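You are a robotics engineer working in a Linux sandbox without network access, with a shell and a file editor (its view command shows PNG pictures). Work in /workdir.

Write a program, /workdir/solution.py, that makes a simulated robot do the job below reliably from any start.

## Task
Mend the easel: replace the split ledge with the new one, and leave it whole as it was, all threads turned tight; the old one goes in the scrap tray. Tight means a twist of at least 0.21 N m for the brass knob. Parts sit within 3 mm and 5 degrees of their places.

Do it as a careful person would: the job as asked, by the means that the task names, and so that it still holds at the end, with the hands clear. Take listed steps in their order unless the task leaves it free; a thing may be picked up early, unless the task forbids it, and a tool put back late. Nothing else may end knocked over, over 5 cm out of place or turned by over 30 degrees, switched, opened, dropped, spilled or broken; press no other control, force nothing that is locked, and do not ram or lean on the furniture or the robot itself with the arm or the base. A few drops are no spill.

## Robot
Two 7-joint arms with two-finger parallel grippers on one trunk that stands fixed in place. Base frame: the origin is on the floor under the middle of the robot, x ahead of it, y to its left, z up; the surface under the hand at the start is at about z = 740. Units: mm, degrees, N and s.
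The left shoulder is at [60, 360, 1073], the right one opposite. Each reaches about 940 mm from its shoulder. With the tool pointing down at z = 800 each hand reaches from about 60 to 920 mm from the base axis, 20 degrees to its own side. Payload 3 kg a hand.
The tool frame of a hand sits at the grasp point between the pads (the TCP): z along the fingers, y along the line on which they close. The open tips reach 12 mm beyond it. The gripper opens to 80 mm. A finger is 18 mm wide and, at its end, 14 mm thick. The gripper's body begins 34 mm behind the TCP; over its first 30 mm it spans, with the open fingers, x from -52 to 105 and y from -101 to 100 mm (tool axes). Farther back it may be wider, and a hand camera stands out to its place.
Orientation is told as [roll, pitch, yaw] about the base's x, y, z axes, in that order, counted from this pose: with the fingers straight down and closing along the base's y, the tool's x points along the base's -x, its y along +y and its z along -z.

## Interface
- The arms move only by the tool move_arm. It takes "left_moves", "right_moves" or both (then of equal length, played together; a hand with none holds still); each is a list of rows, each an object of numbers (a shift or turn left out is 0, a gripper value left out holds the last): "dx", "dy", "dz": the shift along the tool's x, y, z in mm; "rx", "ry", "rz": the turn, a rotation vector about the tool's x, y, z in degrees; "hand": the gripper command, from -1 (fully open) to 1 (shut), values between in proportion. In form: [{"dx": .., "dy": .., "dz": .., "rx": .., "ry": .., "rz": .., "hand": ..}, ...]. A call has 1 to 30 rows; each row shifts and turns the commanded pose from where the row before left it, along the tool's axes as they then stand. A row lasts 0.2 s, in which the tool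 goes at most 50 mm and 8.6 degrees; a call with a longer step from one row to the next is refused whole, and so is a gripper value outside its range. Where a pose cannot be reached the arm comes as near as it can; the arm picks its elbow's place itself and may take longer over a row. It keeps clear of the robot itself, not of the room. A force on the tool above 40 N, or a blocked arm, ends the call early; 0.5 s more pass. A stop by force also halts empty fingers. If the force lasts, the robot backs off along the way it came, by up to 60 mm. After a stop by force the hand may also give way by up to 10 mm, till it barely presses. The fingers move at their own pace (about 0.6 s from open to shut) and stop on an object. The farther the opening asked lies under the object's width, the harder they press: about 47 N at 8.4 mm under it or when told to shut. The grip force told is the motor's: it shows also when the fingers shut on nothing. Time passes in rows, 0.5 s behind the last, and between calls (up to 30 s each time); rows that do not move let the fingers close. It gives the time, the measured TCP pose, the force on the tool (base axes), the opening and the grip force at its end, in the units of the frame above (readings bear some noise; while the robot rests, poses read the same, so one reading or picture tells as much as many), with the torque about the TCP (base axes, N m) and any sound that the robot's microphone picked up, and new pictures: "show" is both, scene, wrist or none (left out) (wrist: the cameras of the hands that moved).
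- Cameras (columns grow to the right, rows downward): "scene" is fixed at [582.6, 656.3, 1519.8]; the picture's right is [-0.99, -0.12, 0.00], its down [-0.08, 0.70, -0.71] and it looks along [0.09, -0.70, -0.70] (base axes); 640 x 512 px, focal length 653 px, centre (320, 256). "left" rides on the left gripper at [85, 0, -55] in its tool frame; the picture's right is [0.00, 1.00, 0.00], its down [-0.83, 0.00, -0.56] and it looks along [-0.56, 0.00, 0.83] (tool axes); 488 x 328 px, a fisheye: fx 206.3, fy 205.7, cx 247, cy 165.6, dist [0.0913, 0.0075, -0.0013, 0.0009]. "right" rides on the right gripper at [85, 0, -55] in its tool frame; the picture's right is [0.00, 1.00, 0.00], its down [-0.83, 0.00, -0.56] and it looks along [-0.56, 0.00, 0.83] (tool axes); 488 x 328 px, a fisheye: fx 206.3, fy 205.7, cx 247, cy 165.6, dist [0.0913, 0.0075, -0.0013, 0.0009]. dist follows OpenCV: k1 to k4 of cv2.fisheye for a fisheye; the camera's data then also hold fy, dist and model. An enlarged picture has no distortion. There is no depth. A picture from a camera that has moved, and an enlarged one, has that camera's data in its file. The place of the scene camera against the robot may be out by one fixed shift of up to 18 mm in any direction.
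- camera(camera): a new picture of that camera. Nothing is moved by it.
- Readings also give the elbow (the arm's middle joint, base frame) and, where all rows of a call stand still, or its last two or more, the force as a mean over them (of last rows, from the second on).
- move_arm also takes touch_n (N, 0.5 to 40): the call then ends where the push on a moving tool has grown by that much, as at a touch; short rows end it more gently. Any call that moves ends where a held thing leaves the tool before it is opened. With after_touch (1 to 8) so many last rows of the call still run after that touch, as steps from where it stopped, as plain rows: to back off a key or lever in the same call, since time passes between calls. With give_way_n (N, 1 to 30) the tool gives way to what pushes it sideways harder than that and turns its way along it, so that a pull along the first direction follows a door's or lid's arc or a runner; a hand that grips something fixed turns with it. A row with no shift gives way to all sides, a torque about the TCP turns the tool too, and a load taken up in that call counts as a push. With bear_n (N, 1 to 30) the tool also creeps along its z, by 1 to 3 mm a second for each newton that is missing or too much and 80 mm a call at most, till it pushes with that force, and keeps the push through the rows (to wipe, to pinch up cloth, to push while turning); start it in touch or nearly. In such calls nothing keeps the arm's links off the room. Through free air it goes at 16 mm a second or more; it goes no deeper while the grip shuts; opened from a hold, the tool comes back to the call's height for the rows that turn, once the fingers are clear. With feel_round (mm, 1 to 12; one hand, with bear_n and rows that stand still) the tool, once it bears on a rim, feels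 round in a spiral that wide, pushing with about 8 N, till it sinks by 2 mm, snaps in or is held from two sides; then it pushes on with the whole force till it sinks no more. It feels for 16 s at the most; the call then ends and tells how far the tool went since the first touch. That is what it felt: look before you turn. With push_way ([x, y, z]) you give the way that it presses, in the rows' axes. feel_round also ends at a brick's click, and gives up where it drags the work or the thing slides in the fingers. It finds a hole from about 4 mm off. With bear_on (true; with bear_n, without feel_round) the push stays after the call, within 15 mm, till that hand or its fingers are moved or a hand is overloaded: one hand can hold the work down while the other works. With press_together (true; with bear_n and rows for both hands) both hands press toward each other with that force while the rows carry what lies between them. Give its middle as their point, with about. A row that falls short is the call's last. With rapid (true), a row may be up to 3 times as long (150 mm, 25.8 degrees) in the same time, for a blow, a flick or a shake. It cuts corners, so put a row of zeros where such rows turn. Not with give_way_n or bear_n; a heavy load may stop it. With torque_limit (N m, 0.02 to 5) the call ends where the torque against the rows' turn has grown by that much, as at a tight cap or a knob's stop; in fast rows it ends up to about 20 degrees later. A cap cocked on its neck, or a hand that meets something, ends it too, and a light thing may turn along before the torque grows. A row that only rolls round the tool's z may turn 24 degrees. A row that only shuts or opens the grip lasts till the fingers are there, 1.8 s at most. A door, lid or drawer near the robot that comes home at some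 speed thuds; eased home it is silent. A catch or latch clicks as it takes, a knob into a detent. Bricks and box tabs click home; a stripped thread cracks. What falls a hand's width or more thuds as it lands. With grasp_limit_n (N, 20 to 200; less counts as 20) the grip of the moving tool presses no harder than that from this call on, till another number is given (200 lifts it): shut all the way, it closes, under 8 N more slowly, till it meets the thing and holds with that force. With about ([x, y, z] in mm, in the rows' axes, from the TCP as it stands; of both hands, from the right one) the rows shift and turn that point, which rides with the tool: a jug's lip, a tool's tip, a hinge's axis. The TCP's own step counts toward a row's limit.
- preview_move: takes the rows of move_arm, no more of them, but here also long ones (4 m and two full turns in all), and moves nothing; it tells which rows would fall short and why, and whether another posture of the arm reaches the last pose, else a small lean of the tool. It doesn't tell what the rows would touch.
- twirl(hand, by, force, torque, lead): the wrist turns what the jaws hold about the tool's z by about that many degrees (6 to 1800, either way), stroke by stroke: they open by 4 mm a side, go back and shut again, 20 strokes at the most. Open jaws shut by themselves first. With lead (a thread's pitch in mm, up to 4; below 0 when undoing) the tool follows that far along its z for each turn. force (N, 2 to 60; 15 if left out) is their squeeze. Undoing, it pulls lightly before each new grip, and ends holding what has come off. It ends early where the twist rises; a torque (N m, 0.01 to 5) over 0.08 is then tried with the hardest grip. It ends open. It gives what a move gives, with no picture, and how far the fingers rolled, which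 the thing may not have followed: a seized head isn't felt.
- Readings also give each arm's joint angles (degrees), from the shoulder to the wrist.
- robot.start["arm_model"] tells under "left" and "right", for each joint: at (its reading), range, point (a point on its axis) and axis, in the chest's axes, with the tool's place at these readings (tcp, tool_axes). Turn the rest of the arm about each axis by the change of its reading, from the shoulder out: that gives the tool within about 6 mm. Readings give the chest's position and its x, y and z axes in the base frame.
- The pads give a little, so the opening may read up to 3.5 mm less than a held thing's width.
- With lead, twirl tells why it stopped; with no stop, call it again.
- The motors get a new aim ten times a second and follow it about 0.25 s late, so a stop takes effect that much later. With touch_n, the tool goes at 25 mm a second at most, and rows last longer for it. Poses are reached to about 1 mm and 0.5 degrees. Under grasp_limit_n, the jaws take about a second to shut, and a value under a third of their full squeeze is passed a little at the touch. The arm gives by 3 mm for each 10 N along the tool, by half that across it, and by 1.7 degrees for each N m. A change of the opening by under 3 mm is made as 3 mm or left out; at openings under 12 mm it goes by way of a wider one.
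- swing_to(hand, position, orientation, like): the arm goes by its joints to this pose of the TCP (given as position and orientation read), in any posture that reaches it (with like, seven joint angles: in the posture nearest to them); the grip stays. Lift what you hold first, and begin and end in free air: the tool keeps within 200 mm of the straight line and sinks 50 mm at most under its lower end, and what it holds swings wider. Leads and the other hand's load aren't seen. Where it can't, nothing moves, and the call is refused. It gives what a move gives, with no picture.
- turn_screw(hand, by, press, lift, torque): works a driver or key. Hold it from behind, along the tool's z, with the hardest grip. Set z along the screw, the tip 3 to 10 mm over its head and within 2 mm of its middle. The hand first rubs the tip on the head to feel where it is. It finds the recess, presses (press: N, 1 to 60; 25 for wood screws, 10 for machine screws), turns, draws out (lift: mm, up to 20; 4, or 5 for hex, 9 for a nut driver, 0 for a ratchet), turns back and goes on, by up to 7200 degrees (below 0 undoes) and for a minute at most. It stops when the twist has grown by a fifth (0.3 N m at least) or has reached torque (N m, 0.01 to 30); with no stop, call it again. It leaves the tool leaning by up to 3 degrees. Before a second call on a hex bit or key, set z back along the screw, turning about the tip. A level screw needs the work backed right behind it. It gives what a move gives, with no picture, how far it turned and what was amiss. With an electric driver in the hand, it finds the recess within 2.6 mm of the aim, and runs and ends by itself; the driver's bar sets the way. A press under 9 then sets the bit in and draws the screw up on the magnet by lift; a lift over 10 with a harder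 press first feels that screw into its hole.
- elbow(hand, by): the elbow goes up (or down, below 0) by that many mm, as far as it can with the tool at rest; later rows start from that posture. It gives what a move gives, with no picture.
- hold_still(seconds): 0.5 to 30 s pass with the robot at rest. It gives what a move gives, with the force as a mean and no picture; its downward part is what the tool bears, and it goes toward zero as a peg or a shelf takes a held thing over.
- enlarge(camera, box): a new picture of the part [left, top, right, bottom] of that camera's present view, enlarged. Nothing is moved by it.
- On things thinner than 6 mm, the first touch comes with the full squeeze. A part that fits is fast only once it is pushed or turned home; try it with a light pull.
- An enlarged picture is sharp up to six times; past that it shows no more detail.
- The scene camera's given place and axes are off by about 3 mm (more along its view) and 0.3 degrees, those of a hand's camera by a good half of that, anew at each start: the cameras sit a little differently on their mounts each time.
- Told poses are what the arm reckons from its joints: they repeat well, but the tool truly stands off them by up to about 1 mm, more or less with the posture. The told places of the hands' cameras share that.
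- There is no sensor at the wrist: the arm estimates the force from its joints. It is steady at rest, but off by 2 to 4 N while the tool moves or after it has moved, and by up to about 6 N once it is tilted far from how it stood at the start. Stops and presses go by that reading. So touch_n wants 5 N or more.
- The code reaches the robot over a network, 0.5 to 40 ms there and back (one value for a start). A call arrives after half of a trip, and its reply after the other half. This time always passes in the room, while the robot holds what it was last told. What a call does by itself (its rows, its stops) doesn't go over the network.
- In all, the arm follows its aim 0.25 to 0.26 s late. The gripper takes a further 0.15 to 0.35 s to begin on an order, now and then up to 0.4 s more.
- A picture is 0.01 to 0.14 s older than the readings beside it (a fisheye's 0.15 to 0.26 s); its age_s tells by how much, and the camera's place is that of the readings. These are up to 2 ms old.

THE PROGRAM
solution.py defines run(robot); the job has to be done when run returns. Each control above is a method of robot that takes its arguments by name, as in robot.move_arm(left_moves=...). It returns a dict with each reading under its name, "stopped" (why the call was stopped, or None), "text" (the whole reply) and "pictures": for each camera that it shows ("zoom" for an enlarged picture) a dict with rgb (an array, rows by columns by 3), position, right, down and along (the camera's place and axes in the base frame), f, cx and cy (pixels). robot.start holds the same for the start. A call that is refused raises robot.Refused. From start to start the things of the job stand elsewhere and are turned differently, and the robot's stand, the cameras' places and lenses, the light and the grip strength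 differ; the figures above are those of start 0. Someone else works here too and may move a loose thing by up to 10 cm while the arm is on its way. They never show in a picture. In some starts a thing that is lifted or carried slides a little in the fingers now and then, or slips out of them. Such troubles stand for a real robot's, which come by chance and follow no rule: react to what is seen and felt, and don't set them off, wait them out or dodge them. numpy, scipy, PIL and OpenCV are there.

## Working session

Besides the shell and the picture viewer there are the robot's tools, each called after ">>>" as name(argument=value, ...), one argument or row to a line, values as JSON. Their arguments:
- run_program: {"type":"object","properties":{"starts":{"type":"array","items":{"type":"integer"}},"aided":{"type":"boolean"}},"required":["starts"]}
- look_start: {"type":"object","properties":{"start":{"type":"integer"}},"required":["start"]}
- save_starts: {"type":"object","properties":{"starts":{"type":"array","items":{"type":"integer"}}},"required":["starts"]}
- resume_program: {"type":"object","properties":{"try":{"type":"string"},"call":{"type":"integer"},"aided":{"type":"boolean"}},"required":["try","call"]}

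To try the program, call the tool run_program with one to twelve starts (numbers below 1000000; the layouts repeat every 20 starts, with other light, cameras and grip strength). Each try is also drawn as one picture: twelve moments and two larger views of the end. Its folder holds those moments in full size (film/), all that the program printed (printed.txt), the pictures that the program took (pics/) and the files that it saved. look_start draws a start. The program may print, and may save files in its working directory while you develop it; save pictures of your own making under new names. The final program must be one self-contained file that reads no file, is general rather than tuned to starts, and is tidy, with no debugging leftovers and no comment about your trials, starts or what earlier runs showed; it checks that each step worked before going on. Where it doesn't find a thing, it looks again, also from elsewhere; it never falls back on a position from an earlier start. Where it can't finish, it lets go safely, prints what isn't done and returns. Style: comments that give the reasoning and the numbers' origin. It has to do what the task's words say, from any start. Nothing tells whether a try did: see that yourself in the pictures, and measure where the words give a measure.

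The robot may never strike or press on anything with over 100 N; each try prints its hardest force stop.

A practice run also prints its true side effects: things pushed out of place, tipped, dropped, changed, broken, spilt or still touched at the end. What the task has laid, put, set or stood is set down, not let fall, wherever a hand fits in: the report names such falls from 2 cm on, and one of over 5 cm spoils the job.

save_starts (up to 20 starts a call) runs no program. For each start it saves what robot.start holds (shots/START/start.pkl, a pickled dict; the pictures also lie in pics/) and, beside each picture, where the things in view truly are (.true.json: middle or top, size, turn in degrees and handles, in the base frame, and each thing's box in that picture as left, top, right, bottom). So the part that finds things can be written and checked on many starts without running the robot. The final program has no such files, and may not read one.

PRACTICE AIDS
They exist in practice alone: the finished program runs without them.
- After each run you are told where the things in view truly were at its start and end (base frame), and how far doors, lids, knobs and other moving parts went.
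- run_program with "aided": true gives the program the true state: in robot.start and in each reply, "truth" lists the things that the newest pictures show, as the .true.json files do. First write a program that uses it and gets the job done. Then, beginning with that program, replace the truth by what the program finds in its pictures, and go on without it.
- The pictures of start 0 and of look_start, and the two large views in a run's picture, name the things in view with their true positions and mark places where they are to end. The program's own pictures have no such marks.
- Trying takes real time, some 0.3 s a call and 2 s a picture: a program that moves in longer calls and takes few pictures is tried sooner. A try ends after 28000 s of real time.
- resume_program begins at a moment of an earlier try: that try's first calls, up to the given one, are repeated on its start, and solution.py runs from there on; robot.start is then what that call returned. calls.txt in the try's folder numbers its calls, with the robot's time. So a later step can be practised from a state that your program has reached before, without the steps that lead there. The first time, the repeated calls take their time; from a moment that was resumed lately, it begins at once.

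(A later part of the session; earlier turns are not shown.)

```bash
cd /workdir && cat src/30_vision.py
```

```text
# ---------------------------------------------------------------------------
# Vision: a shape is found by laying its outline over the edges in pictures.
# ---------------------------------------------------------------------------


class View:
    """One picture with its camera, and the shapes that may stand in its way."""

    def __init__(self, picture, blockers=(), correction=np.eye(4)):
        self.frame = np.eye(4)
        axes = np.column_stack([picture[k] for k in ("right", "down", "along")])
        self.frame[:3, :3] = Rotation.from_matrix(axes).as_matrix()
        self.frame[:3, 3] = picture["position"]
        self.frame = correction @ self.frame
        self.focal = np.array([picture["f"], picture.get("fy", picture["f"])])
        self.centre = np.array([picture["cx"], picture["cy"]])
        self.dist = picture["dist"] if picture.get("model") == "fisheye" else None
        self.rgb = np.asarray(picture["rgb"])
        self.size = np.array(self.rgb.shape[1::-1])
        self.blockers = list(blockers)
        self._edges = {}

    @property
    def eye(self):
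        return self.frame[:3, 3]

    def project(self, points):
        """Pixel places, with pixel i reaching from i to i + 1."""
        local = (np.asarray(points, float) - self.eye) @ self.frame[:3, :3]
        if self.dist is None:
            return self.centre + self.focal * local[..., :2] / np.maximum(local[..., 2:], 1e-3)
        radius = np.maximum(norm(local[..., :2]), 1e-9)
        angle = np.minimum(np.arctan2(radius, local[..., 2]), 1.7)
        bent = angle * (1 + sum(k * angle ** (2 * i + 2) for i, k in enumerate(self.dist)))
        return self.centre + self.focal * local[..., :2] * (bent / radius)[..., None]

    def scale(self, point):
        """Pixels to the mm at that point."""
        return self.focal[0] / norm(np.asarray(point) - self.eye)

    def shows(self, uv, border=3):
        return ((uv > border) & (uv < self.size - border)).all(-1)

    def free(self, points):
        seen = self.shows(self.project(points))
        for shape, T, margin in self.blockers:
            back = inv(T)
            seen &= ~shape.hides(apply(back, points), apply(back, self.eye), margin)
        return seen

    @staticmethod
    def sample(image, uv):
        flat = (uv.reshape(-1, 2) - 0.5).astype(np.float32)
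        count = len(flat)
        flat = np.pad(flat, ((0, -count % 1024), (0, 0))).reshape(-1, 1024, 2)
        values = cv2.remap(image, flat, None, cv2.INTER_LINEAR, borderMode=cv2.BORDER_CONSTANT)
        return values.reshape(flat.size // 2, -1)[:count].reshape(*uv.shape[:-1], -1)

    def edges(self, blur):
        """The colour gradient's tensor (xx, xy, yy), in units of the picture's grain."""
        blur = round(max(blur, 1.0) * 2) / 2
        if blur not in self._edges:
            # Logarithms make an edge as strong in the shade as in the light. Differences of
            # colour count double: they tell materials apart, and shadows hardly have any.
            r, g, b = cv2.split(np.log(cv2.GaussianBlur(self.rgb.astype(np.float32), (0, 0), blur) + 20))
            channels = cv2.merge([(r + g + b) / 3, 1.4 * (r - g), 1.4 * (g - b)])
            dx = cv2.Sobel(channels, cv2.CV_32F, 1, 0)
            dy = cv2.Sobel(channels, cv2.CV_32F, 0, 1)
            tensor = cv2.merge([(dx * dx).sum(2), (dx * dy).sum(2), (dy * dy).sum(2)])
            self._edges[blur] = tensor / max(np.median(tensor[..., 0] + tensor[..., 2]), 1e-6)
        return self._edges[blur]

    def across(self, uv, normal, blur):
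        """Strength of the edge at uv across the normal, and that of a line crossing it."""
        xx, xy, yy = np.moveaxis(self.sample(self.edges(blur), uv), -1, 0)
        nx, ny = normal[..., 0], normal[..., 1]
        square = np.maximum(xx * nx * nx + 2 * xy * nx * ny + yy * ny * ny, 0)
        return np.sqrt(square), np.sqrt(np.maximum(xx + yy - square, 0))

    def normals(self, points, tangents):
        uv = self.project(points)
        along = self.project(points + 0.3 * tangents) - uv
        along /= np.maximum(norm(along), 1e-9)[..., None]
        return uv, along[..., ::-1] * (-1, 1)

    def outline(self, model, T, blocked=True):
        """Visible edge points of the model (shapes with their poses in it), in the base frame."""
        placed = [(shape, T @ offset) for shape, offset in model]
        points, tangents = [], []
        for shape, at in placed:
            P, D = shape.outline(apply(inv(at), self.eye))
            P, D = apply(at, P), D @ at[:3, :3].T
            # An edge that runs almost toward the camera has no direction in the picture.
            sight = P - self.eye
            seen = np.abs((sight * D).sum(1)) < 0.97 * norm(sight)
            if blocked:
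                seen &= self.free(P)
            for other, there in placed:
                if there is not at:
                    seen &= ~other.hides(apply(inv(there), P), apply(inv(there), self.eye), -0.05)
            points.append(P[seen])
            tangents.append(D[seen])
        return np.vstack(points), np.vstack(tangents)


def alone(shape):
    return [(shape, np.eye(4))]


def edge_marks(view, points, tangents, reach):
    """For each outline point, where the likeliest edge within reach (mm) crosses its normal."""
    uv, normal = view.normals(points, tangents)
    pixels = np.maximum(reach * view.focal[0] / norm(points - view.eye), 2.0)
    steps = np.linspace(-1, 1, 21)
    line = uv[:, None] + (pixels[:, None] * steps)[..., None] * normal[:, None]
    strength, crossing = view.across(line, normal[:, None], min(np.median(pixels) / 5, 2.0))
    peak = (strength[:, 1:-1] >= strength[:, :-2]) & (strength[:, 1:-1] > strength[:, 2:])
    clean = np.maximum(strength - 2 * crossing, 0)[:, 1:-1] * peak
    best = np.argmax(np.sqrt(clean) * np.exp(-steps[1:-1] ** 2), axis=1)
    row = np.arange(len(points))
    before, top, after = (strength[row, best + k] for k in range(3))
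    fraction = np.clip(0.5 * (before - after) / np.minimum(before - 2 * top + after, -1e-6), -0.5, 0.5)
    offset = pixels * (steps[best + 1] + fraction * (steps[1] - steps[0]))
    weight = np.clip((clean[row, best] - 1.5) / 5, 0, 1)
    return uv + offset[:, None] * normal, normal, weight


def refine(model, T, views, freedom, reaches=(3.0, 2.0, 1.3, 0.9, 0.9)):
    """Least-squares fit of the model's pose to the edges near its outline.

    freedom: 6 x n, the allowed motions (shift, turn) about the model's origin, in base axes.
    Returns the pose and the share of the outline that lies on an edge.
    """
    share = 0.0
    for reach in reaches:
        rows, errors, weights = [], [], []
        for view in views:
            points, tangents = view.outline(model, T)
            if len(points) == 0:
                continue
            marks, normal, weight = edge_marks(view, points, tangents, reach)
            uv = view.project(points)
            scale = view.focal[0] / norm(points - view.eye)
            slope = np.column_stack([((view.project(points + 0.1 * axis) - uv) * normal).sum(1) / 0.1
                                     for axis in np.eye(3)]) / scale[:, None]
            rows.append(np.hstack([slope, np.radians(np.cross(points - T[:3, 3], slope))]) @ freedom)
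            errors.append(((marks - uv) * normal).sum(1) / scale)
            weights.append(weight)
        if sum(map(len, errors)) < 12:
            return T, 0.0
        A, error, weight = np.vstack(rows), np.concatenate(errors), np.concatenate(weights)
        step = np.zeros(A.shape[1])
        for width in reach * np.array([1.0, 0.6, 0.4, 0.3, 0.3]):
            w = weight / (1 + ((error - A @ step) / width) ** 2) ** 2
            step = np.linalg.solve(A.T @ (A * w[:, None]) + 0.3 * np.eye(len(step)), A.T @ (w * error))
        motion = freedom @ step
        T = pose(T[:3, 3] + motion[:3], turn=motion[3:]) @ shifted(T, -T[:3, 3])
        share = float(np.mean((weight > 0.05) & (np.abs(error - A @ step) < 0.6 * reach)))
    return T, share


FREE = np.eye(6)
UPRIGHT = FREE[:, [0, 1, 2, 5]]
SLIDING = FREE[:, [0, 1, 5]]
SHIFTING = FREE[:, [0, 1, 2]]


def search(model, start, views, reach, turns, cell=2.0, keep=5):
    """The best few poses of the model within reach (mm) of the start, at any of the turns.

    Each picture is mapped onto level planes at the heights of the model's level edges. Sliding
    the model over the table then only slides its edges in those maps, which is quick to try.
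    """
    bins = 16
    corners = np.vstack([apply(start @ offset, shape.points) for shape, offset in model])
    slide = int(np.ceil(reach / cell))
    half = slide + int(norm(corners[:, :2] - start[:2, 3]).max() / cell) + 2
    ticks = cell * np.arange(-half, half + 1)
    grid = np.stack(np.meshgrid(start[0, 3] + ticks, start[1, 3] + ticks, [0.0], indexing="ij"), -1)[:, :, 0]
    maps = {}

    def edge_map(view, level):
        if (view, level) not in maps:
            plane = grid + (0, 0, level * cell)
            uv = view.project(plane)
            du, dv = view.project(plane + (1, 0, 0)) - uv, view.project(plane + (0, 1, 0)) - uv
            xx, xy, yy = np.moveaxis(view.sample(view.edges(0.4 * cell * view.scale(start[:3, 3])), uv), -1, 0)
            layers = []
            for angle in np.arange(bins) * np.pi / bins:
                tx, ty = np.moveaxis((np.cos(angle) * du + np.sin(angle) * dv).astype(np.float32), -1, 0)
                along = np.maximum((xx * tx * tx + 2 * xy * tx * ty + yy * ty * ty) / (tx * tx + ty * ty + 1e-9), 0)
                clean = np.sqrt(np.maximum(xx + yy - along, 0)) - 3 * np.sqrt(along)
                layers.append(cv2.GaussianBlur(np.sqrt(np.clip((clean - 1.5) / 10, 0, 1)), (0, 0), 0.7))
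            # Clutter has edges every way; only what stands out from that counts.
            free = view.free(plane.reshape(-1, 3)).reshape(plane.shape[:2])
            maps[view, level] = (np.array(layers) - np.mean(layers, axis=0)) * free
        return maps[view, level]

    poses = [pose(start[:3, 3], turn) @ shifted(start, -start[:3, 3]) for turn in turns]
    scores = np.zeros((len(poses), 2 * slide + 1, 2 * slide + 1), np.float32)
    for score, T in zip(scores, poses):
        count = 0
        for view in views:
            points, tangents = view.outline(model, T, blocked=False)
            level = np.flatnonzero(np.abs(tangents[:, 2]) < 0.5)
            for k in level[::max(1, len(level) // 200)]:
                i, j = np.round((points[k, :2] - start[:2, 3]) / cell).astype(int) + half - slide
                way = round(np.arctan2(tangents[k, 1], tangents[k, 0]) * bins / np.pi) % bins
                score += edge_map(view, round(points[k, 2] / cell))[way, i:i + len(score), j:j + len(score)]
                count += 1
        score /= max(count, 1)
    found = []
    for _ in range(keep):
        k, i, j = np.unravel_index(np.argmax(scores), scores.shape)
        found.append(shifted(poses[k], (cell * (i - slide), cell * (j - slide), 0)))
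        near = np.abs(wrap(np.array(turns) - turns[k])) < 12
        scores[near, max(i - 2, 0):i + 3, max(j - 2, 0):j + 3] = -1
    return found
```

```bash
cd /workdir && cat src/40_arm.py
```

```text
# ---------------------------------------------------------------------------
# An arm with its camera.
# ---------------------------------------------------------------------------
DOWN = np.diag([-1.0, 1.0, -1.0, 1.0])  # the tool frame at roll = pitch = yaw = 0
TIP = 12.0  # the fingers reach this far beyond the TCP
TOUCH_N = 6.0  # just above the 2 to 4 N by which the force reading is off in motion
PASS_OVER = 22.0  # room kept when passing over things


class Setback(Exception):
    """A step went wrong in a way that another try may mend."""


def path(start, target, count, spin=0.0):
    """Poses on the straight line; spin is a turn about the vertical, which may go the long way round."""
    rest = turn_of(pose(yaw=-spin) @ target @ inv(start))
    centred = shifted(start, -start[:3, 3])
    return [pose(start[:3, 3] + t * (target - start)[:3, 3], t * spin) @ pose(turn=t * rest) @ centred
            for t in np.linspace(0, 1, count + 1)]


def rows_along(start, target, pace, spin=0.0):
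    """The rows for that line: pace mm to the row, and just under the 8.6 degrees that a row may turn."""
    turn = abs(spin) + norm(turn_of(pose(yaw=-spin) @ target @ inv(start)))
    poses = path(start, target, int(max(norm((target - start)[:3, 3]) / pace, turn / 8)) + 1, spin)
    steps = [inv(a) @ b for a, b in zip(poses, poses[1:])]
    return [dict(zip(("dx", "dy", "dz", "rx", "ry", "rz"), map(float, [*T[:3, 3], *turn_of(T)]))) for T in steps]


def at_height(T, z):
    return shifted(T, (0, 0, z - T[2, 3]))


class Arm:
    def __init__(self, robot, name, readings):
        self.robot, self.name, self.readings = robot, name, readings
        self.side = 1 if name == "left" else -1
        model = robot.start["arm_model"][name]
        self.shoulder = np.array(model["point"][0][:2])
        self.mid_roll = np.mean(model["range"][6])
        self.lens_pose = self.pose
        self.lens = View(robot.start["pictures"][name], [(finger_shape(self.opening), self.pose, 1.5)])
        self.camera_error = np.eye(4)  # in the tool frame
        self.calibrated = False
        self.load = None

    def read(self, key):
        return np.array(self.readings[f"{self.name}_{key}"], float)

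    @property
    def pose(self):
        turn = Rotation.from_euler("xyz", self.read("orientation"), degrees=True).as_rotvec(degrees=True)
        return pose(self.read("position"), turn=turn) @ DOWN

    @property
    def opening(self):
        return max(round(float(self.read("gripper_width"))), 0)

    @property
    def laden(self):
        """Whether the easel hangs on the hand: it pulls with some 12 N, a single part with 1 N."""
        return self.read("ft_force")[2] < -6.5

    @property
    def roll_now(self):
        return self.read("joint angles")[6] - self.mid_roll

    def call(self, control, **arguments):
        """Runs a control, and tells why it stopped, if it did."""
        try:
            reply = getattr(self.robot, control)(**arguments)
        except self.robot.Refused as refusal:
            raise Setback(f"the {self.name} arm refused {control}: {refusal}")
        self.readings.update(reply)
        return reply["stopped"] or ""

    def play(self, rows, **options):
        """Plays the rows. Tells whether they ended at a touch; any other stop is a setback."""
        stop = ""
        for first in range(0, len(rows), 30):
            stop = self.call("move_arm", **{f"{self.name}_moves": rows[first:first + 30]}, **options)
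            if stop:
                break
        part = self.load
        if part and ("left the tool" in stop or self.opening < part.grip.width - 6):
            self.load, part.place, part.pose = None, LOST, self.pose @ part.in_hand
            raise Setback(f"the {part.name} slipped out of the fingers")
        if stop and not ("touch_n" in options and "force" in stop):
            raise Setback(f"the {self.name} arm stopped: {stop}")
        return bool(stop)

    def move(self, target, spin=0.0, pace=30.0, via=None, **options):
        """Straight to the target, or by way of one other pose.

        The rows start from the measured pose, so that the arm's lag doesn't add up.
        """
        if via is None:
            rows = rows_along(self.pose, target, pace, spin)
        else:
            rows = rows_along(self.pose, via, pace) + rows_along(via, target, pace)
        # A last row of rest: pictures are up to 0.26 s older than the readings.
        touched = self.play(rows + [{}], **options)
        if not touched and norm((self.pose - target)[:3, 3]) > 12:
            raise Setback(f"the {self.name} arm fell short of its aim")
        return touched

    def rise(self, by, **options):
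        return self.move(shifted(self.pose, (0, 0, by)), **options)

    def feel_to(self, target, pace=2.0):
        """Lines up, then goes up or down to the target unless something is in the way; returns the height left.

        A touch counts when it comes twice at one place, since the force reading alone can trip one.
        """
        stopped_at = None
        for _ in range(6):
            if not self.move(target, pace=pace, via=at_height(target, self.pose[2, 3]), touch_n=TOUCH_N):
                break
            if stopped_at is not None and abs(self.pose[2, 3] - stopped_at) < 1.2:
                break
            stopped_at = self.pose[2, 3]
        return abs(self.pose[2, 3] - target[2, 3])

    def roll(self, by, pace=15.0, **options):
        count = int(abs(by) / pace) + 1
        self.play([{"rz": by / count}] * count + [{}, {}], **options)

    def set_fingers(self, opening):
        self.play([{"hand": 1 - opening / 40}])

    def roll_at(self, target):
        """How far from the middle of its range the last joint would stand at the target.

        With the tool down, that joint follows the hand's yaw less its bearing from the shoulder.
        """
        def twist(T):
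            away = T[:2, 3] - self.shoulder
            return yaw_of(T) - np.degrees(np.arctan2(away[1], away[0]))
        return wrap(self.roll_now + self.side * (twist(target) - twist(self.pose)))

    def spin_to(self, target):
        """The turn about the vertical that takes the hand to the target within the last joint's range."""
        short = wrap(yaw_of(target) - yaw_of(self.pose))
        return short + 360 * round((self.side * (self.roll_at(target) - self.roll_now) - short) / 360)

    def within_reach(self, xy):
        """The nearest place where the arm is neither folded up nor stretched, nor on the other's side."""
        away = np.array([max(xy[0], 280), self.side * max(self.side * xy[1], -120)]) - self.shoulder
        return self.shoulder + away * np.clip(norm(away), 295, 790) / norm(away)

    def suits(self, T):
        """Near the ends of the last joint's 164 degrees to either side, the tool strays from its aim."""
        return abs(self.roll_at(T)) < 148

    def bodies(self, T):
        """The hand, and what it holds, with the tool at T."""
        held = [(self.load.shape, T @ self.load.in_hand)] if self.load else []
        return [(hand_shape(self.opening), T)] + held

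    def clear_height(self, poses, obstacles):
        """The lowest height of the TCP at which it passes over the obstacles at all these poses."""
        points = [apply(shifted(at, (0, 0, -T[2, 3])), shape.points) for T in poses for shape, at in self.bodies(T)]
        return rise_to_clear(np.vstack(points), obstacles, PASS_OVER)

    def travel(self, target, obstacles):
        """Up, across, and down to the target, or to as near above it as leaves room."""
        start, spin = self.pose, self.spin_to(target)
        count = int(max(norm((target - start)[:2, 3]) / 20, abs(spin) / 10)) + 1
        end = max(target[2, 3], self.clear_height([target], obstacles))
        over = self.clear_height(path(start, target, count, spin), obstacles)
        if start[2, 3] < over - 2:
            self.move(at_height(start, over))
        self.move(at_height(target, max(over, end)), spin)
        if over > end + 2:
            self.move(at_height(target, end))

    def look(self, points, blockers=(), at_load=False):
        """An enlarged picture that takes in these points."""
        H = self.pose
        uv = np.clip(self.lens.project(apply(self.lens_pose @ inv(H), points)), 0, self.lens.size)
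        middle = (uv.min(0) + uv.max(0)) / 2
        # It is sharp up to six times (a box of 82 px), and gets stretched beyond 80 degrees (290 px).
        # Its corners have to stay within the fisheye's round field.
        half = np.clip((uv.max(0) - uv.min(0)).max() / 2 + 6, 41, 145)
        room = np.array([np.sqrt(245 ** 2 - self.lens.centre[1] ** 2), self.lens.size[1] / 2 - 2]) - half
        middle = self.lens.centre + np.clip(middle - self.lens.centre, -room, room)
        self.call("enlarge", camera=self.name, box=[int(v) for v in (*(middle - half), *(middle + half))])
        blockers = [(finger_shape(self.opening), H), *blockers, *([] if at_load else self.bodies(H)[1:])]
        return View(self.readings["pictures"]["zoom"], [(shape, T, 1.5) for shape, T in blockers],
                    H @ self.camera_error @ inv(H))
```

```bash
cd /workdir && sed -n 1,380p src/50_job.py
```

```text
# ---------------------------------------------------------------------------
# The job.
# ---------------------------------------------------------------------------
ON_EASEL, LOOSE, HELD, LOST = "on the easel", "loose", "held", "lost"
TIGHT = 0.21  # N m, as the task says
SURE = 0.5  # share of a part's outline that lies on edges in a true match from close by
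FAIR = 0.3  # the same for the easel, many of whose edges are wood on wood
LIKELY = 0.2  # a match from afar that is worth a closer look
TRIES = 6
STROKE = 180.0  # of the wrist at a knob, well within the last joint's range
LIGHT_GRIP = 24.0  # 3 mm under a knob's width across its flats: about a third of the full squeeze


class GiveUp(Exception):
    pass


class Grip:
    """A way to hold a part: the tool's pose in its frame, and the width that the fingers close on."""

    def __init__(self, at, yaw, width, room=18):
        self.pose, self.width, self.opening = pose(at, yaw) @ DOWN, width, width + room
        self.failures = 0

    def hand(self, at):
        return hand_shape(self.opening), at @ self.pose


def grips_across(x, ys, z, width, side=1):
    """Each hand starts with its camera on its own side, where its last joint is near mid range."""
    return [Grip((x, side * y, z), side * yaw, width) for y in ys for yaw in (-90, 90)]


def ledge_grips(side):
    """By front lip and rib; where the hand has no room for that, lengthwise by an end block."""
    ends = [Grip((-17, y, 27), yaw, 18, room=12) for y in (-71, 71) for yaw in (0, 180)]
    return grips_across(-20, (8, -28, 28), 27, 30, side) + ends


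class Part:
    """A part, what is believed of it, and how it is handled.

    seat: its place on the easel. grips: the first is for work at the easel. park: where it is
    best laid meanwhile, from the easel. rest: how it lies on a level top. sweep: the turn about
    the vertical after which its outline is the same.
    """

    def __init__(self, name, shape, seat, grips, park=(-120, 200), rest=np.eye(4), sweep=360):
        self.name, self.shape, self.seat, self.grips = name, shape, pose(seat), grips
        self.park, self.rest, self.turns = park, rest, np.arange(-sweep / 2, sweep / 2, 4)
        self.model = alone(shape)
        self.place, self.pose, self.grip, self.in_hand = ON_EASEL, None, grips[0], None

    def freedom(self, wanted):
        """A knob's turn doesn't show, and it is too stubby to show a small lean."""
        return SHIFTING if self.shape is KNOB else wanted


def around(model, T, margin):
    """Points that a picture has to take in to show the model with a margin."""
    points = np.vstack([apply(T @ offset, shape.points[::5]) for shape, offset in model])
    return np.vstack([points + step for step in margin * np.vstack([np.eye(3)[:2], -np.eye(3)[:2]])])


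def upright(T):
    return pose(T[:3, 3], yaw_of(T))


def best(fits):
    return max(fits, key=lambda fit: fit[1])


def bettered(fit, others):
    """The fit where the thing was expected stands, unless another is better by more than chance."""
    other = best(others)
    return other if other[1] > fit[1] + 0.03 else fit


class Job:
    def __init__(self, robot):
        readings = dict(robot.start)
        self.left, self.right = Arm(robot, "left", readings), Arm(robot, "right", readings)
        # Ledges and canvas are held 8 mm off their middle: only so does the hand, with its
        # box on one side, go down between the rods.
        self.old = Part("split ledge", LEDGE, (0, 0, 36), ledge_grips(-1))
        self.new = Part("new ledge", LEDGE, (0, 0, 36), ledge_grips(1))
        self.new.place = LOST
        self.canvas = Part("canvas", CANVAS, (-19.5, 0, 50), grips_across(0, (8, -20, 40, -45), 70, 16),
                           (-160, 0), sweep=180)
        # Its 7 mm lip, 43 mm from the back edge, makes the holder lean on a table.
        self.holder = Part("canvas holder", HOLDER, (0, 0, 140), grips_across(-11, (0, -35, 35), 17, 48),
                           (-130, 330), pose((0, 0, 2.1), turn=(0, 9.5, 0)))
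        self.crown = Part("crown bar", CROWN, (0, 0, 172), grips_across(0, (0, -40, 40), 13.5, 24),
                          (-160, 160), sweep=180)
        self.knobs = [Part(f"{name} knob", KNOB, (0, side * ROD_Y, KNOB_Z),
                           [Grip((0, 0, 19), yaw, 28) for yaw in range(-90, 270, 45)], (x, 380), sweep=1)
                      for name, side, x in (("left", 1, 10), ("right", -1, -50))]
        self.parts = [self.old, self.new, self.canvas, self.holder, self.crown, *self.knobs]
        self.easel = self.home = self.tray = self.leaflet = None
        self.overviews, self.mat_tint, self.bad_spots = [], None, []

    # ----- what is known -----

    @property
    def floor(self):
        return BOARD_Z if self.easel is None else self.easel[2, 3]

    def assembly(self, without=None):
        seated = [(part.shape, part.seat) for part in self.parts if part.place == ON_EASEL and part is not without]
        return [(FOOT, np.eye(4)), (RODS, np.eye(4))] + seated

    def things(self, without=None, easel=True):
        """All that is known to stand about, as (shape, pose)."""
        found = [(part.shape, part.pose) for part in self.parts if part.place == LOOSE and part is not without]
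        found += [(shape, T) for shape, T in ((TRAY, self.tray), (LEAFLET, self.leaflet)) if T is not None]
        if easel and self.easel is not None:
            found += [(shape, self.easel @ seat) for shape, seat in self.assembly(without)]
        return found

    def obstacles(self):
        # Anything may have been shifted meanwhile, so the board counts as covered with low parts.
        return self.things() + [(LITTER, pose((0, 0, self.floor)))]

    def go(self, arm, target):
        arm.travel(target, self.obstacles())

    def withdraw(self, arm):
        """Straight up, till the hand is above everything."""
        rise = arm.clear_height([arm.pose], self.obstacles()) - arm.pose[2, 3]
        if rise > 2:
            arm.rise(rise, pace=20)

    def rest(self, arm):
        """Out of the other arm's way, and low, which keeps the forearm off shelves beside the table."""
        self.withdraw(arm)
        self.go(arm, self.home @ pose((-100, 300 * arm.side, 140), -90 * arm.side) @ DOWN)

    # ----- finding things -----

    def hover(self, arm, centre, yaw=0):
        """Takes the hand high over the board, but not over its ends (430 mm from the easel), where walls stand.

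        The right forearm works under a wall shelf, so that hand only just clears the stripped easel.
        """
        xy = arm.within_reach((centre[0], np.clip(centre[1], self.home[1, 3] - 330, self.home[1, 3] + 330)))
        self.go(arm, pose((*xy, self.floor + (300 if arm is self.left else 215)), yaw - 90 * arm.side) @ DOWN)

    def overview(self, arm, centre, yaw, reach, blockers):
        """A picture of the board within reach of the centre, from above everything on it."""
        self.hover(arm, centre, yaw)
        corners = [(centre[0] + x, centre[1] + y, self.floor) for x in (-reach, reach) for y in (-reach, reach)]
        return arm.look(corners, blockers)

    def hunt(self, arm, model, start, turns, blockers, freedom=SLIDING, reach=130):
        """Yields poses worth a closer look: round the start, then from other sides, then farther off."""
        for x, y, yaw in (0, 0, 0), (0, 0, 90), (0, 0, -90), (0, 200, 0), (0, -200, 0), (-150, 0, 0), (150, 0, 0):
            centre = shifted(start, (x, y, 0))
            view = self.overview(arm, centre[:2, 3], yaw, reach + 70, blockers)
            fits = [refine(model, T, [view], SLIDING, (5, 3, 2)) for T in search(model, centre, [view], reach, turns)]
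            fits = [refine(model, T, [view], freedom, (3, 2, 1.5)) for T, _ in fits]
            for T, share in sorted(fits, key=lambda fit: -fit[1])[:2]:
                if share > LIKELY:
                    yield T

    def examine(self, arm, model, guess, freedom, blockers, margin=12):
        """Fits the model near the guess in a new picture; returns pose, share and picture."""
        view = arm.look(around(model, guess, margin), blockers)
        T, share = refine(model, guess, [view], freedom)
        if share < SURE + 0.15:
            near = search(model, guess, [view], margin + 4, np.arange(-8, 9, 2), cell=1.0, keep=2)
            T, share = bettered((T, share), [refine(model, G, [view], freedom) for G in near])
        if freedom[2].any():
            # A fit can catch on neighbouring edges a little nearer or farther.
            ray = apply(T, model[-1][1][:3, 3]) - view.eye
            others = [shifted(T, step * ray / norm(ray)) for step in (-3, 3)]
            T, share = bettered((T, share), [refine(model, G, [view], freedom, (1.3, 0.9, 0.9)) for G in others])
        return T, share, view

    def see_easel(self, arm, station=(-30, 0, 265)):
        """Finds the easel afresh, which is light and may have shifted, with the TCP at the station."""
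        def guesses():
            yield self.easel
            if arm.load:  # it would hide too much
                self.park(arm)
            yield from self.hunt(arm, self.assembly(), self.easel, np.arange(-40, 41, 4), self.things(easel=False))
        for guess in guesses():
            self.go(arm, guess @ pose(station, -90 * arm.side) @ DOWN)
            freedom = SLIDING if arm.calibrated else UPRIGHT
            T, share, view = self.examine(arm, self.assembly(), guess, freedom, self.things(easel=False))
            if share > FAIR:
                self.easel = T
                return view
        raise GiveUp("the easel wasn't found")

    def survey(self):
        """Finds the easel roughly, gets the right arm out of the way, calibrates the left camera and looks round."""
        arm = self.left
        model, start = self.assembly(), pose((600, 10, BOARD_Z))  # the middle of where both arms reach
        views = [arm.lens, self.right.lens]
        for station in (600, 160), (480, 160), (720, 160), None:
            guesses = search(model, start, views, 220, np.arange(-40, 41, 5), cell=3)
            self.home, share = best(refine(model, T, views, SLIDING, (6, 4, 3)) for T in guesses)
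            if share > LIKELY or station is None:
                break
            views = [self.overview(arm, station, 0, 300, ())]
        self.easel = self.home
        self.right.rise(min(1020 - self.right.pose[2, 3], 0))
        self.rest(self.right)
        self.calibrate(arm)
        self.settle_height(arm, self.feel_floor(arm))
        self.home = self.easel
        self.find_leaflet(arm)
        self.find_tray(arm)
        self.map_mat(arm)
        self.new.pose = shifted(self.home, (30, 190, 0))  # the search begins on the left arm's part of the board
        self.find(arm, self.new)

    def calibrate(self, arm):
        """Finds how the camera truly sits on the hand, from the easel as seen at three rolls of the hand.

        The camera's error turns with the hand and the easel's doesn't, so least squares parts them.
        """
        self.see_easel(arm, (0, 0, 270))
        top = self.easel @ pose((0, 0, 170))
        rows, seen = [], []
        for yaw in 0, 90, -90:
            self.go(arm, self.easel @ pose((0, 0, 270), yaw - 90 * arm.side) @ DOWN)
            T, share, _ = self.examine(arm, self.assembly(), self.easel, FREE, self.things(easel=False))
            if share < FAIR:
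                raise Setback("the easel didn't show well enough to calibrate the camera")
            R, lever = arm.pose[:3, :3], (top - arm.pose)[:3, 3]
            swing = np.radians(np.cross(R.T, lever).T)
            rows.append(np.hstack([np.eye(6), -np.block([[R, swing], [0 * R, R]])]))
            seen.append([*(apply(T, (0, 0, 170)) - top[:3, 3]), *turn_of(T @ inv(top))])
        weight = np.tile([1 / 0.2] * 3 + [1 / 0.15] * 3, len(rows))  # a fit is good to 0.2 mm and 0.15 degrees
        prior = np.diag([0.01] * 6 + [1 / 2] * 3 + [1 / 0.2] * 3)  # the camera to 2 mm and 0.2 degrees
        error = np.linalg.lstsq(np.vstack([np.vstack(rows) * weight[:, None], prior]),
                                np.r_[np.ravel(seen) * weight, np.zeros(12)], rcond=None)[0]
        arm.camera_error = pose(error[6:9], turn=error[9:]) @ arm.camera_error
        self.easel = pose(self.easel[:3, 3] + error[:3], yaw_of(self.easel) + error[5])

    def feel_floor(self, arm):
        """The true height of the board, from a touch on the crown bar."""
        top = self.easel @ self.crown.seat @ pose((0, 0, CROWN.high[2] + TIP), -90) @ DOWN
        arm.set_fingers(4)
        self.go(arm, top)
        arm.move(shifted(top, (0, 0, 10)))
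        arm.feel_to(shifted(top, (0, 0, -9)))
        error = arm.pose[2, 3] - top[2, 3]
        self.withdraw(arm)
        arm.set_fingers(80)
        if abs(error) > 7:
            raise Setback("the crown bar wasn't felt where it was seen")
        return self.floor + error

    def settle_height(self, arm, floor):
        """Rolling tells nothing of the camera's place along the tool; the board's true height does."""
        arm.camera_error = pose((0, 0, self.floor - floor)) @ arm.camera_error
        self.easel = shifted(self.easel, (0, 0, floor - self.floor))
        arm.calibrated = True

    def find_leaflet(self, arm):
        """The leaflet stands behind the board, where the hand could meet it."""
        model, views = [(LEAFLET, pose(turn=(0, 30, 0)))], [arm.lens, self.right.lens]
        starts = [shifted(self.home, (230, y, 0)) for y in range(-200, 201, 100)]
        for station in 0, 200, None:
            guesses = [T for start in starts
                       for T in search(model, start, views, 70, np.arange(-30, 31, 2), cell=5, keep=2)]
            T, share = best(refine(model, T, views, SLIDING, (20, 14, 10, 7, 5, 5)) for T in guesses)
            if share > SURE - 0.05:
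                self.leaflet = T @ model[0][1]
            if self.leaflet is not None or station is None:
                return
            self.go(arm, self.home @ pose((-120, station, 400)) @ DOWN)
            views = [arm.look(around(model, starts[2], 150), self.things())]

    def map_mat(self, arm):
        """Pictures that tell where the mat lies bare. Its colour is taken from round the easel's foot."""
        self.overviews = [self.overview(arm, apply(self.home, (-80, y, 0))[:2], 0, 220, self.things())
                          for y in (-100, 130, 330)]
        ring = np.array([(x, y, 0) for x in range(-100, 90, 5) for y in range(-100, 115, 5)
                         if max(abs(x + 5) - 55, abs(y) - 85) > 15])
        self.mat_tint = np.nanmedian(self.tints(apply(self.home, ring)), axis=0)

    def tints(self, points):
        """Colour without brightness at points of the board; not a number where no overview shows them."""
        tints = np.full((len(points), 2), np.nan)
        for view in self.overviews:
            seen = view.free(points)
            r, g, b = np.log(view.sample(cv2.blur(view.rgb, (3, 3)), view.project(points)) + 20.0).T
            tints[seen] = np.c_[r - g, g - b][seen]
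        return tints

    def find_tray(self, arm):
        """Looks where the tray was last; the first search begins on the right arm's part of the board."""
        others = [(shape, T) for shape, T in self.things() if shape is not TRAY]

        def guesses():
            start = self.tray
            if start is None:
                start = shifted(self.home, (-100, -220, 0))
            else:
                self.hover(arm, start[:2, 3])
                yield start
            yield from self.hunt(arm, alone(TRAY), start, np.arange(-90, 90, 4), others)
        for guess in guesses():
            T, share, _ = self.examine(arm, alone(TRAY), guess, SLIDING, others)
            if share > (FAIR if arm.load else SURE - 0.1):
                self.tray = T
                return
        raise GiveUp("the scrap tray wasn't found")

    def is_seated(self, arm, part):
        """Whether the part shows within the task's 3 mm and 5 degrees of its place, from either of two sides."""
        part.place = ON_EASEL
        for x in -30, 30:
            view = self.see_easel(arm, (x, 0, 265))
            view.blockers += [(shape, self.easel @ seat, 1.0) for shape, seat in self.assembly(part)[1:]
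                              if shape is RODS or seat[2, 3] > part.seat[2, 3]]
            T, share = refine(part.model, self.easel @ part.seat, [view], SLIDING)
            error = inv(self.easel @ part.seat) @ T
            if share > FAIR and norm(error[:3, 3]) < 3 and abs(yaw_of(error)) < 5:
                return True
        part.place = LOST
        return False

    def find(self, arm, part):
        """Looks at the part from close above its grip; where it isn't there, hunts for it."""
        if part.place == LOST and norm((part.pose - self.easel @ part.seat)[:2, 3]) < 10:
            self.is_seated(arm, part)  # it may have slid back down the rods
        if part.place == ON_EASEL:
            part.grip = part.grips[0]
            self.see_easel(arm, (*(part.seat @ part.grip.pose)[:2, 3], 255))
            part.pose = self.easel @ part.seat
            return
        others, freedom = self.things(part), part.freedom(FREE)

        def guesses():
            if part.place == LOOSE:
                yield part.pose
            part.place = LOST
            lying = pose((*part.pose[:2, 3], self.floor), yaw_of(part.pose)) @ part.rest
            yield from self.hunt(arm, part.model, lying, part.turns, others, freedom)
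        for guess in guesses():
            self.go(arm, shifted(upright(guess) @ self.choose_grip(arm, part, guess).pose, (0, 0, 70)))
            T, share, _ = self.examine(arm, part.model, guess, freedom, others)
            if share > SURE:
                part.place, part.pose, part.grip = LOOSE, T, self.choose_grip(arm, part, T)
                return
        raise GiveUp(f"the {part.name} wasn't found")

    def see_load(self, arm):
        """Measures how the part sits in the fingers, where it may have slid; tells whether it could."""
        part, H = arm.load, arm.pose
        view = arm.look(around(part.model, H @ part.in_hand, 6), at_load=True)
        # Between flat pads it can only shift, and tip about the line on which they close.
        freedom = part.freedom(np.column_stack([SHIFTING, np.r_[0, 0, 0, H[:3, 1]]]))
        T, share = refine(part.model, H @ part.in_hand, [view], freedom)
        if share < SURE + 0.15:
            slides = [pose((x, 0, z), turn=(0, tip, 0)) for x in (-6, 0, 6) for z in (-4, 0, 5, 10)
                      for tip in ((0,) if part.shape is KNOB else (-6, 0, 6))]
            T, share = bettered((T, share), [refine(part.model, H @ slide @ part.in_hand, [view], freedom)
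                                             for slide in slides])
        if share > SURE:
            part.in_hand = inv(H) @ T
        return share > SURE

    # ----- taking and laying down -----

    def choose_grip(self, arm, part, at):
        """The first grip that suits the wrist, leaves the hand 8 mm and hasn't failed; else the next best."""
        def merit(grip):
            hand = grip.hand(at)
            return min(gap([hand], self.things(part)), 8) - 3 * grip.failures - (0 if arm.suits(hand[1]) else 9)
        return max(part.grips, key=merit)

    def reach_round(self, arm, part):
        """Brings the open fingers round the part, and makes sure by a last look that it is still there."""
        self.find(arm, part)
        grip = part.grip
```

```bash
cd /workdir && sed -n 380,730p src/50_job.py
```

```text
        grip = part.grip
        target = part.pose @ grip.pose
        if gap([grip.hand(part.pose)], self.things(part)) < 1.5:
            raise GiveUp(f"the hand has no room at the {part.name}")
        arm.set_fingers(grip.opening)
        grip.failures += 1
        self.go(arm, target)
        if arm.feel_to(shifted(target, (0, 0, 8)), pace=5) > 4 or arm.feel_to(target) > 2.5:
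            raise Setback(f"something was in the way to the {part.name}")
        grip.failures -= 1
        self.see_between_fingers(arm, part)
        target = part.pose @ part.grip.pose
        if norm((target - arm.pose)[:3, 3]) > 0.7:
            arm.move(target, pace=2, touch_n=TOUCH_N)

    def see_between_fingers(self, arm, part):
        T, share, _ = self.examine(arm, part.model, part.pose, part.freedom(UPRIGHT), self.things(part), 6)
        if share < SURE or norm((T - part.pose)[:3, 3]) > 7:
            raise Setback(f"the {part.name} was no longer where it had been seen")
        part.pose = T
        if part.shape is KNOB:  # on a round thing, any grip is the first
            part.pose, part.grip = pose(T[:3, 3], yaw_of(arm.pose) + 90), part.grips[0]

    def clasp(self, arm, part):
        arm.set_fingers(0)
        if not -4.5 < arm.opening - part.grip.width < 2:
            raise Setback(f"the fingers didn't close on the {part.name} as they should")

    def lift(self, arm, part):
        """Lifts what the fingers have closed on, clear of the rods if it is on them."""
        seated = part.place == ON_EASEL
        x, _, z = (inv(arm.pose) @ part.pose @ part.grip.pose)[:3, 3]
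        part.in_hand = pose((x, 0, z)) @ inv(part.grip.pose)  # the fingers centre and square it
        arm.load, part.place = part, HELD
        if seated:
            self.draw_off(arm)
        self.withdraw(arm)

    def draw_off(self, arm):
        """Straight up along the rods. A part that binds would lift the easel, so it is eased sideways then."""
        part, start = arm.load, arm.pose
        bottom = apply(start @ part.in_hand, part.shape.points)[:, 2].min()
        target = shifted(start, (0, 0, max(self.floor + STUD_TOP + 6 - bottom, 1)))
        for ease in (0, 0), (1, 0), (-1, 0), (0, 1), (0, -1):
            left = arm.feel_to(shifted(target, (*ease, 0)), pace=5)
            if arm.laden:
                arm.feel_to(start, pace=5)
            elif left < 3:
                return
        self.let_go(arm, LOST)
        raise GiveUp(f"the {part.name} binds on the rods")

    def pick(self, arm, part):
        if arm.load is not part:
            self.reach_round(arm, part)
            self.clasp(arm, part)
            self.lift(arm, part)

    def free_spots(self, arm, part):
        """Bare pieces of mat where the hand fits, now and at the later steps; those near the part's own first."""
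        others = self.things(part)
        later = [ledge.grips[0].hand(self.easel @ ledge.seat) for ledge in (self.old, self.new)]
        later += [other.grip.hand(other.pose) for other in self.parts if other.place == LOOSE]
        low, high = part.shape.low - 6, part.shape.high + 6
        patch = np.array([(x, y, 0) for x in np.linspace(low[0], high[0], 5) for y in np.linspace(low[1], high[1], 9)])
        spots = [(x, y, yaw) for x in range(-220, 110, 10) for y in range(-320, 420, 10) for yaw in (0, -90, 90)]
        for x, y, yaw in sorted(spots, key=lambda spot: norm(np.subtract(spot[:2], part.park)) + abs(spot[2])):
            spot = self.home @ pose((x, y, 0), yaw)
            T = spot @ part.rest
            hands = [part.grip.hand(T), part.grips[0].hand(T)]
            if (all(arm.suits(H) and np.allclose(arm.within_reach(H[:2, 3]), H[:2, 3]) for _, H in hands)
                    and all(norm((T - bad)[:2, 3]) > 50 for bad in self.bad_spots)
                    and np.mean(norm(self.tints(apply(spot, patch)) - self.mat_tint) < 0.15) > 0.95
                    and gap([(part.shape, T)], others + later) > 15 and gap(hands, others) > 10):
                yield T

    def set_down(self, arm, T):
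        """Lowers the held part till it is felt to rest at T, and lets go."""
        part = arm.load
        self.go(arm, T @ inv(part.in_hand))
        self.see_load(arm)
        target = T @ inv(part.in_hand)
        if arm.feel_to(shifted(target, (0, 0, 8)), pace=5) < 3:
            arm.feel_to(shifted(target, (0, 0, -14)))
        if arm.pose[2, 3] - target[2, 3] > 6:
            raise Setback(f"the {part.name} met something on its way down")
        self.let_go(arm, LOOSE)

    def let_go(self, arm, place):
        part = arm.load
        arm.load, part.place, part.pose = None, place, arm.pose @ part.in_hand
        for grip in part.grips:
            grip.failures = 0
        arm.set_fingers(part.grip.opening)
        self.withdraw(arm)

    def park(self, arm):
        part = arm.load
        spot = next(self.free_spots(arm, part), None)
        if spot is None:
            raise GiveUp(f"there is no room to lay down the {part.name}")
        try:
            self.set_down(arm, spot)
        except Setback:
            if arm.load:
                self.bad_spots.append(spot)
            raise

    # ----- the knobs -----

    def begin_stroke(self, arm, knob, way):
        """Takes the open fingers round the knob to where the last joint has a stroke before it; way 1 tightens.

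        The hand follows the knob's height but keeps its axis: an error in centring it anew would
        walk the light easel on by twice that error at each stroke.
        """
        arm.set_fingers(knob.grip.opening)
        arm.roll(arm.roll_now - way * STROKE / 2)
        self.see_between_fingers(arm, knob)
        knob.seat[2, 3] = knob.pose[2, 3] - self.floor
        x, y, z = (inv(arm.pose) @ knob.pose @ knob.grip.pose)[:3, 3]
        pull = max(1 - 2 / max(np.hypot(x, y), 1e-6), 0)  # only what is over 2 mm
        arm.play([{"dx": pull * x, "dy": pull * y, "dz": z}, {}])

    def comes_off(self, arm):
        """A light pull, at which a knob that its thread holds stays put; then a longer one, to weigh it."""
        start = arm.pose
        arm.play([{"dz": -2.5}, {}, {}])
        if arm.pose[2, 3] - start[2, 3] < 1.0:
            arm.play([{"dz": 2.5}])
            return False
        arm.move(shifted(start, (0, 0, 8)), pace=2)
        if not arm.laden:
            return True
        arm.feel_to(start)
        return False

    def unscrew(self, arm, knob):
        self.reach_round(arm, knob)
        for stroke in range(24):  # twice what its six turns take
            self.begin_stroke(arm, knob, -1)
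            in_hand, turn = inv(arm.pose) @ knob.pose, STROKE
            if stroke % 4 == 0 and knob.seat[2, 3] < KNOB_Z + 1.5:
                # It takes the hardest grip to break it loose, and a push to keep the easel from turning.
                self.clasp(arm, knob)
                arm.play([{"dz": 2}] + [{"rz": -6}] * 8 + [{"dz": -2}])
                turn -= 48
            arm.set_fingers(LIGHT_GRIP)  # which slips harmlessly at the thread's end
            arm.roll(-turn)
            if knob.seat[2, 3] > KNOB_Z + 4.5 or stroke > 11:
                self.clasp(arm, knob)
                if self.comes_off(arm):
                    knob.pose, knob.seat[2, 3] = arm.pose @ in_hand, KNOB_Z
                    self.lift(arm, knob)
                    return
        raise Setback(f"the {knob.name} didn't come off")

    def start_thread(self, arm, knob):
        target = self.line_up(arm, knob)
        arm.move(shifted(target, (0, 0, 14)), pace=5)
        arm.feel_to(shifted(target, (0, 0, 1)), pace=1.5)
        # Its thread takes about 6 mm above the seat; 9 mm above, it stands on the stud's tip.
        if not 3.5 < arm.pose[2, 3] - target[2, 3] < 7.7:
            raise Setback(f"the {knob.name} missed its stud")
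        arm.play([{"dz": 0.1, "rz": 8}] * 8, about=knob.in_hand[:3, 3].tolist())
        arm.load, knob.place, knob.pose = None, ON_EASEL, arm.pose @ knob.in_hand
        arm.set_fingers(knob.grip.opening)
        arm.move(knob.pose @ knob.grip.pose, pace=2)

    def tighten(self, arm, knob):
        """A slow stroke with the hardest grip, whose pads slip before the thread suffers. Returns the twist."""
        def step(by, push=0.0):
            arm.play([{"rz": by, "dz": push}, {}, {}])
            return arm.read("wrist_torque")[2]
        idle = np.mean([step(2) for _ in range(6)])
        self.clasp(arm, knob)
        arm.play([{"dz": 1.5}])  # the push keeps the easel from turning
        twists = []
        while len(twists) < 24 and (len(twists) < 12 or np.mean(twists[-8:]) < TIGHT + 0.03):
            twists.append(step(7) - idle)
        arm.play([{"dz": -1.5}])
        # The pads ride over the head's twelve corners, and the knob keeps the twist of the peaks.
        return np.percentile(twists[-12:], 75)

    # ----- the steps -----

    def take_off(self, part):
        arm = self.left
        if part.place == LOST:
            self.find(arm, part)
        if part.place == ON_EASEL and part.shape is KNOB:
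            self.unscrew(arm, part)
        if part.place != LOOSE:
            self.pick(arm, part)
            self.park(arm)

    def scrap(self, part):
        arm = self.right

        def in_tray():
            if part.place != LOOSE or self.tray is None:
                return False
            points = apply(inv(self.tray) @ part.pose, part.shape.points)
            return (np.abs(points[:, :2]) < TRAY.high[:2]).all() and points[:, 2].min() < 10
        if not arm.calibrated:
            self.rest(self.left)
            floor = self.floor
            self.calibrate(arm)
            self.settle_height(arm, floor)
        if part.place == LOST:
            self.find(arm, part)
        if not in_tray():
            self.pick(arm, part)
            self.find_tray(arm)
            self.set_down(arm, self.tray @ pose((15, 0, 4)))  # the ledge and the open fingers in its middle
            self.find(arm, part)
        if not in_tray():
            raise Setback(f"the {part.name} didn't end in the tray")
        self.rest(arm)

    def line_up(self, arm, part):
        """Measures easel and held part in the same camera, and returns the tool's pose at the seat."""
        self.pick(arm, part)
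        if part.grip is not part.grips[0]:
            self.park(arm)
            self.pick(arm, part)
        height = STUD_TOP + PASS_OVER + part.grip.pose[2, 3] - part.shape.low[2]
        # Beside the rods, so that the part doesn't hide them.
        view = self.see_easel(arm, (0, part.seat[1, 3], height) if part.shape is KNOB else (-90, 0, height))
        if arm.load is None:
            raise Setback("the easel had shifted")
        # The parts have play on the rods, so the last word on where to aim comes from the rods alone.
        view.blockers += [(shape, self.easel @ seat, 1.0) for shape, seat in self.assembly()[2:]]
        T, share = refine(alone(RODS), self.easel, [view], SLIDING, (1.3, 0.9, 0.7))
        if share > FAIR and norm((T - self.easel)[:3, 3]) < 1.5:
            self.easel = T
        measured = self.see_load(arm)
        target = self.easel @ part.seat @ inv(part.in_hand)
        if not measured or not arm.suits(target) or gap([(hand_shape(part.grip.opening), target)], self.things()) < 1.5:
            self.park(arm)
            raise Setback(f"the {part.name} sat badly in the fingers")
        return target

    def put_on(self, part):
        arm = self.left
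        if part.place == LOST:
            self.find(arm, part)
        if part.place != ON_EASEL:
            target = self.line_up(arm, part)
            self.go(arm, target)
            # Slowly where it first meets the groove, or the studs and the rods.
            if part is self.canvas:
                levels = [(12, 5), (4, 2)]
            else:
                levels = [(STUD_TOP + 5 - part.seat[2, 3], 5), (166 - part.seat[2, 3], 2), (6, 5)]
            for height, pace in levels:
                if height > 0 and arm.feel_to(shifted(target, (0, 0, height)), pace) > 2:
                    break
            if part is self.canvas:
                # Near the groove's back it carries the holder, whose weight lies far back, without tipping it.
                target = shifted(target, self.easel[:3, 0] * 1.0)
            arm.feel_to(shifted(target, (0, 0, -5)))
            short = arm.pose[2, 3] - target[2, 3]
            if abs(short) > 2.5:
                self.draw_off(arm)
                raise Setback(f"the {part.name} stopped {short:+.0f} mm from the height of its seat")
            self.let_go(arm, ON_EASEL)
        if not self.is_seated(arm, part):
            raise Setback(f"the {part.name} didn't show in its place")

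    def screw_on(self, knob):
        arm = self.left
        if knob.place == LOST:
            self.find(arm, knob)
        if knob.place == ON_EASEL:
            self.reach_round(arm, knob)
        else:
            self.start_thread(arm, knob)
        firm = 0
        for stroke in range(24):
            self.begin_stroke(arm, knob, 1)
            height = knob.seat[2, 3] - KNOB_Z
            if height > 0.7 and stroke < 13:
                arm.set_fingers(LIGHT_GRIP)
                arm.roll(STROKE)
            elif height > 2:
                self.unscrew(arm, knob)
                raise Setback(f"the {knob.name} didn't run down its thread")
            else:
                # The torque reading wanders by 0.1 N m, so it takes two strokes in a row to be believed.
                firm = firm + 1 if self.tighten(arm, knob) > TIGHT + 0.02 else 0
            if firm == 2:
                arm.set_fingers(knob.grip.opening)
                self.withdraw(arm)
                return
        raise Setback(f"the {knob.name} didn't come tight")

    def back_off(self):
        for arm in self.left, self.right:
            if arm.load is None and arm.read("grip_force") > 5:
                arm.set_fingers(min(arm.opening + 18, 80))
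            self.withdraw(arm)

    def persist(self, step, *parts):
        for tries_left in reversed(range(TRIES)):
            try:
                return step(*parts)
            except Setback as setback:
                if not tries_left:
                    raise
                print(f"Trying again: {setback}.")
                self.back_off()

    def stand_down(self):
        """Lays down what is held, and takes the hands clear."""
        for arm in self.left, self.right:
            with suppress(Setback, GiveUp):
                self.back_off()
                if arm.load:
                    self.persist(self.park, arm)

    def do(self):
        steps = [("find the things", self.survey)]
        steps += [(f"take off the {part.name}", self.take_off, part)
                  for part in (*self.knobs, self.crown, self.holder, self.canvas)]
        steps += [("lay the split ledge in the scrap tray", self.scrap, self.old)]
        steps += [(f"put on the {part.name}", self.put_on, part)
                  for part in (self.new, self.canvas, self.holder, self.crown)]
        steps += [(f"screw the {knob.name} tight", self.screw_on, knob) for knob in self.knobs]
        steps += [("take the hand clear", self.rest, self.left)]
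        for done, (_, *step) in enumerate(steps):
            try:
                self.persist(*step)
            except (Setback, GiveUp) as reason:
                self.stand_down()
                print(f"Stopped, as {reason}. Not done: {'; '.join(name for name, *_ in steps[done:])}.")
                return
        print("The easel is mended, and the split ledge lies in the scrap tray.")


def run(robot):
    Job(robot).do()
```

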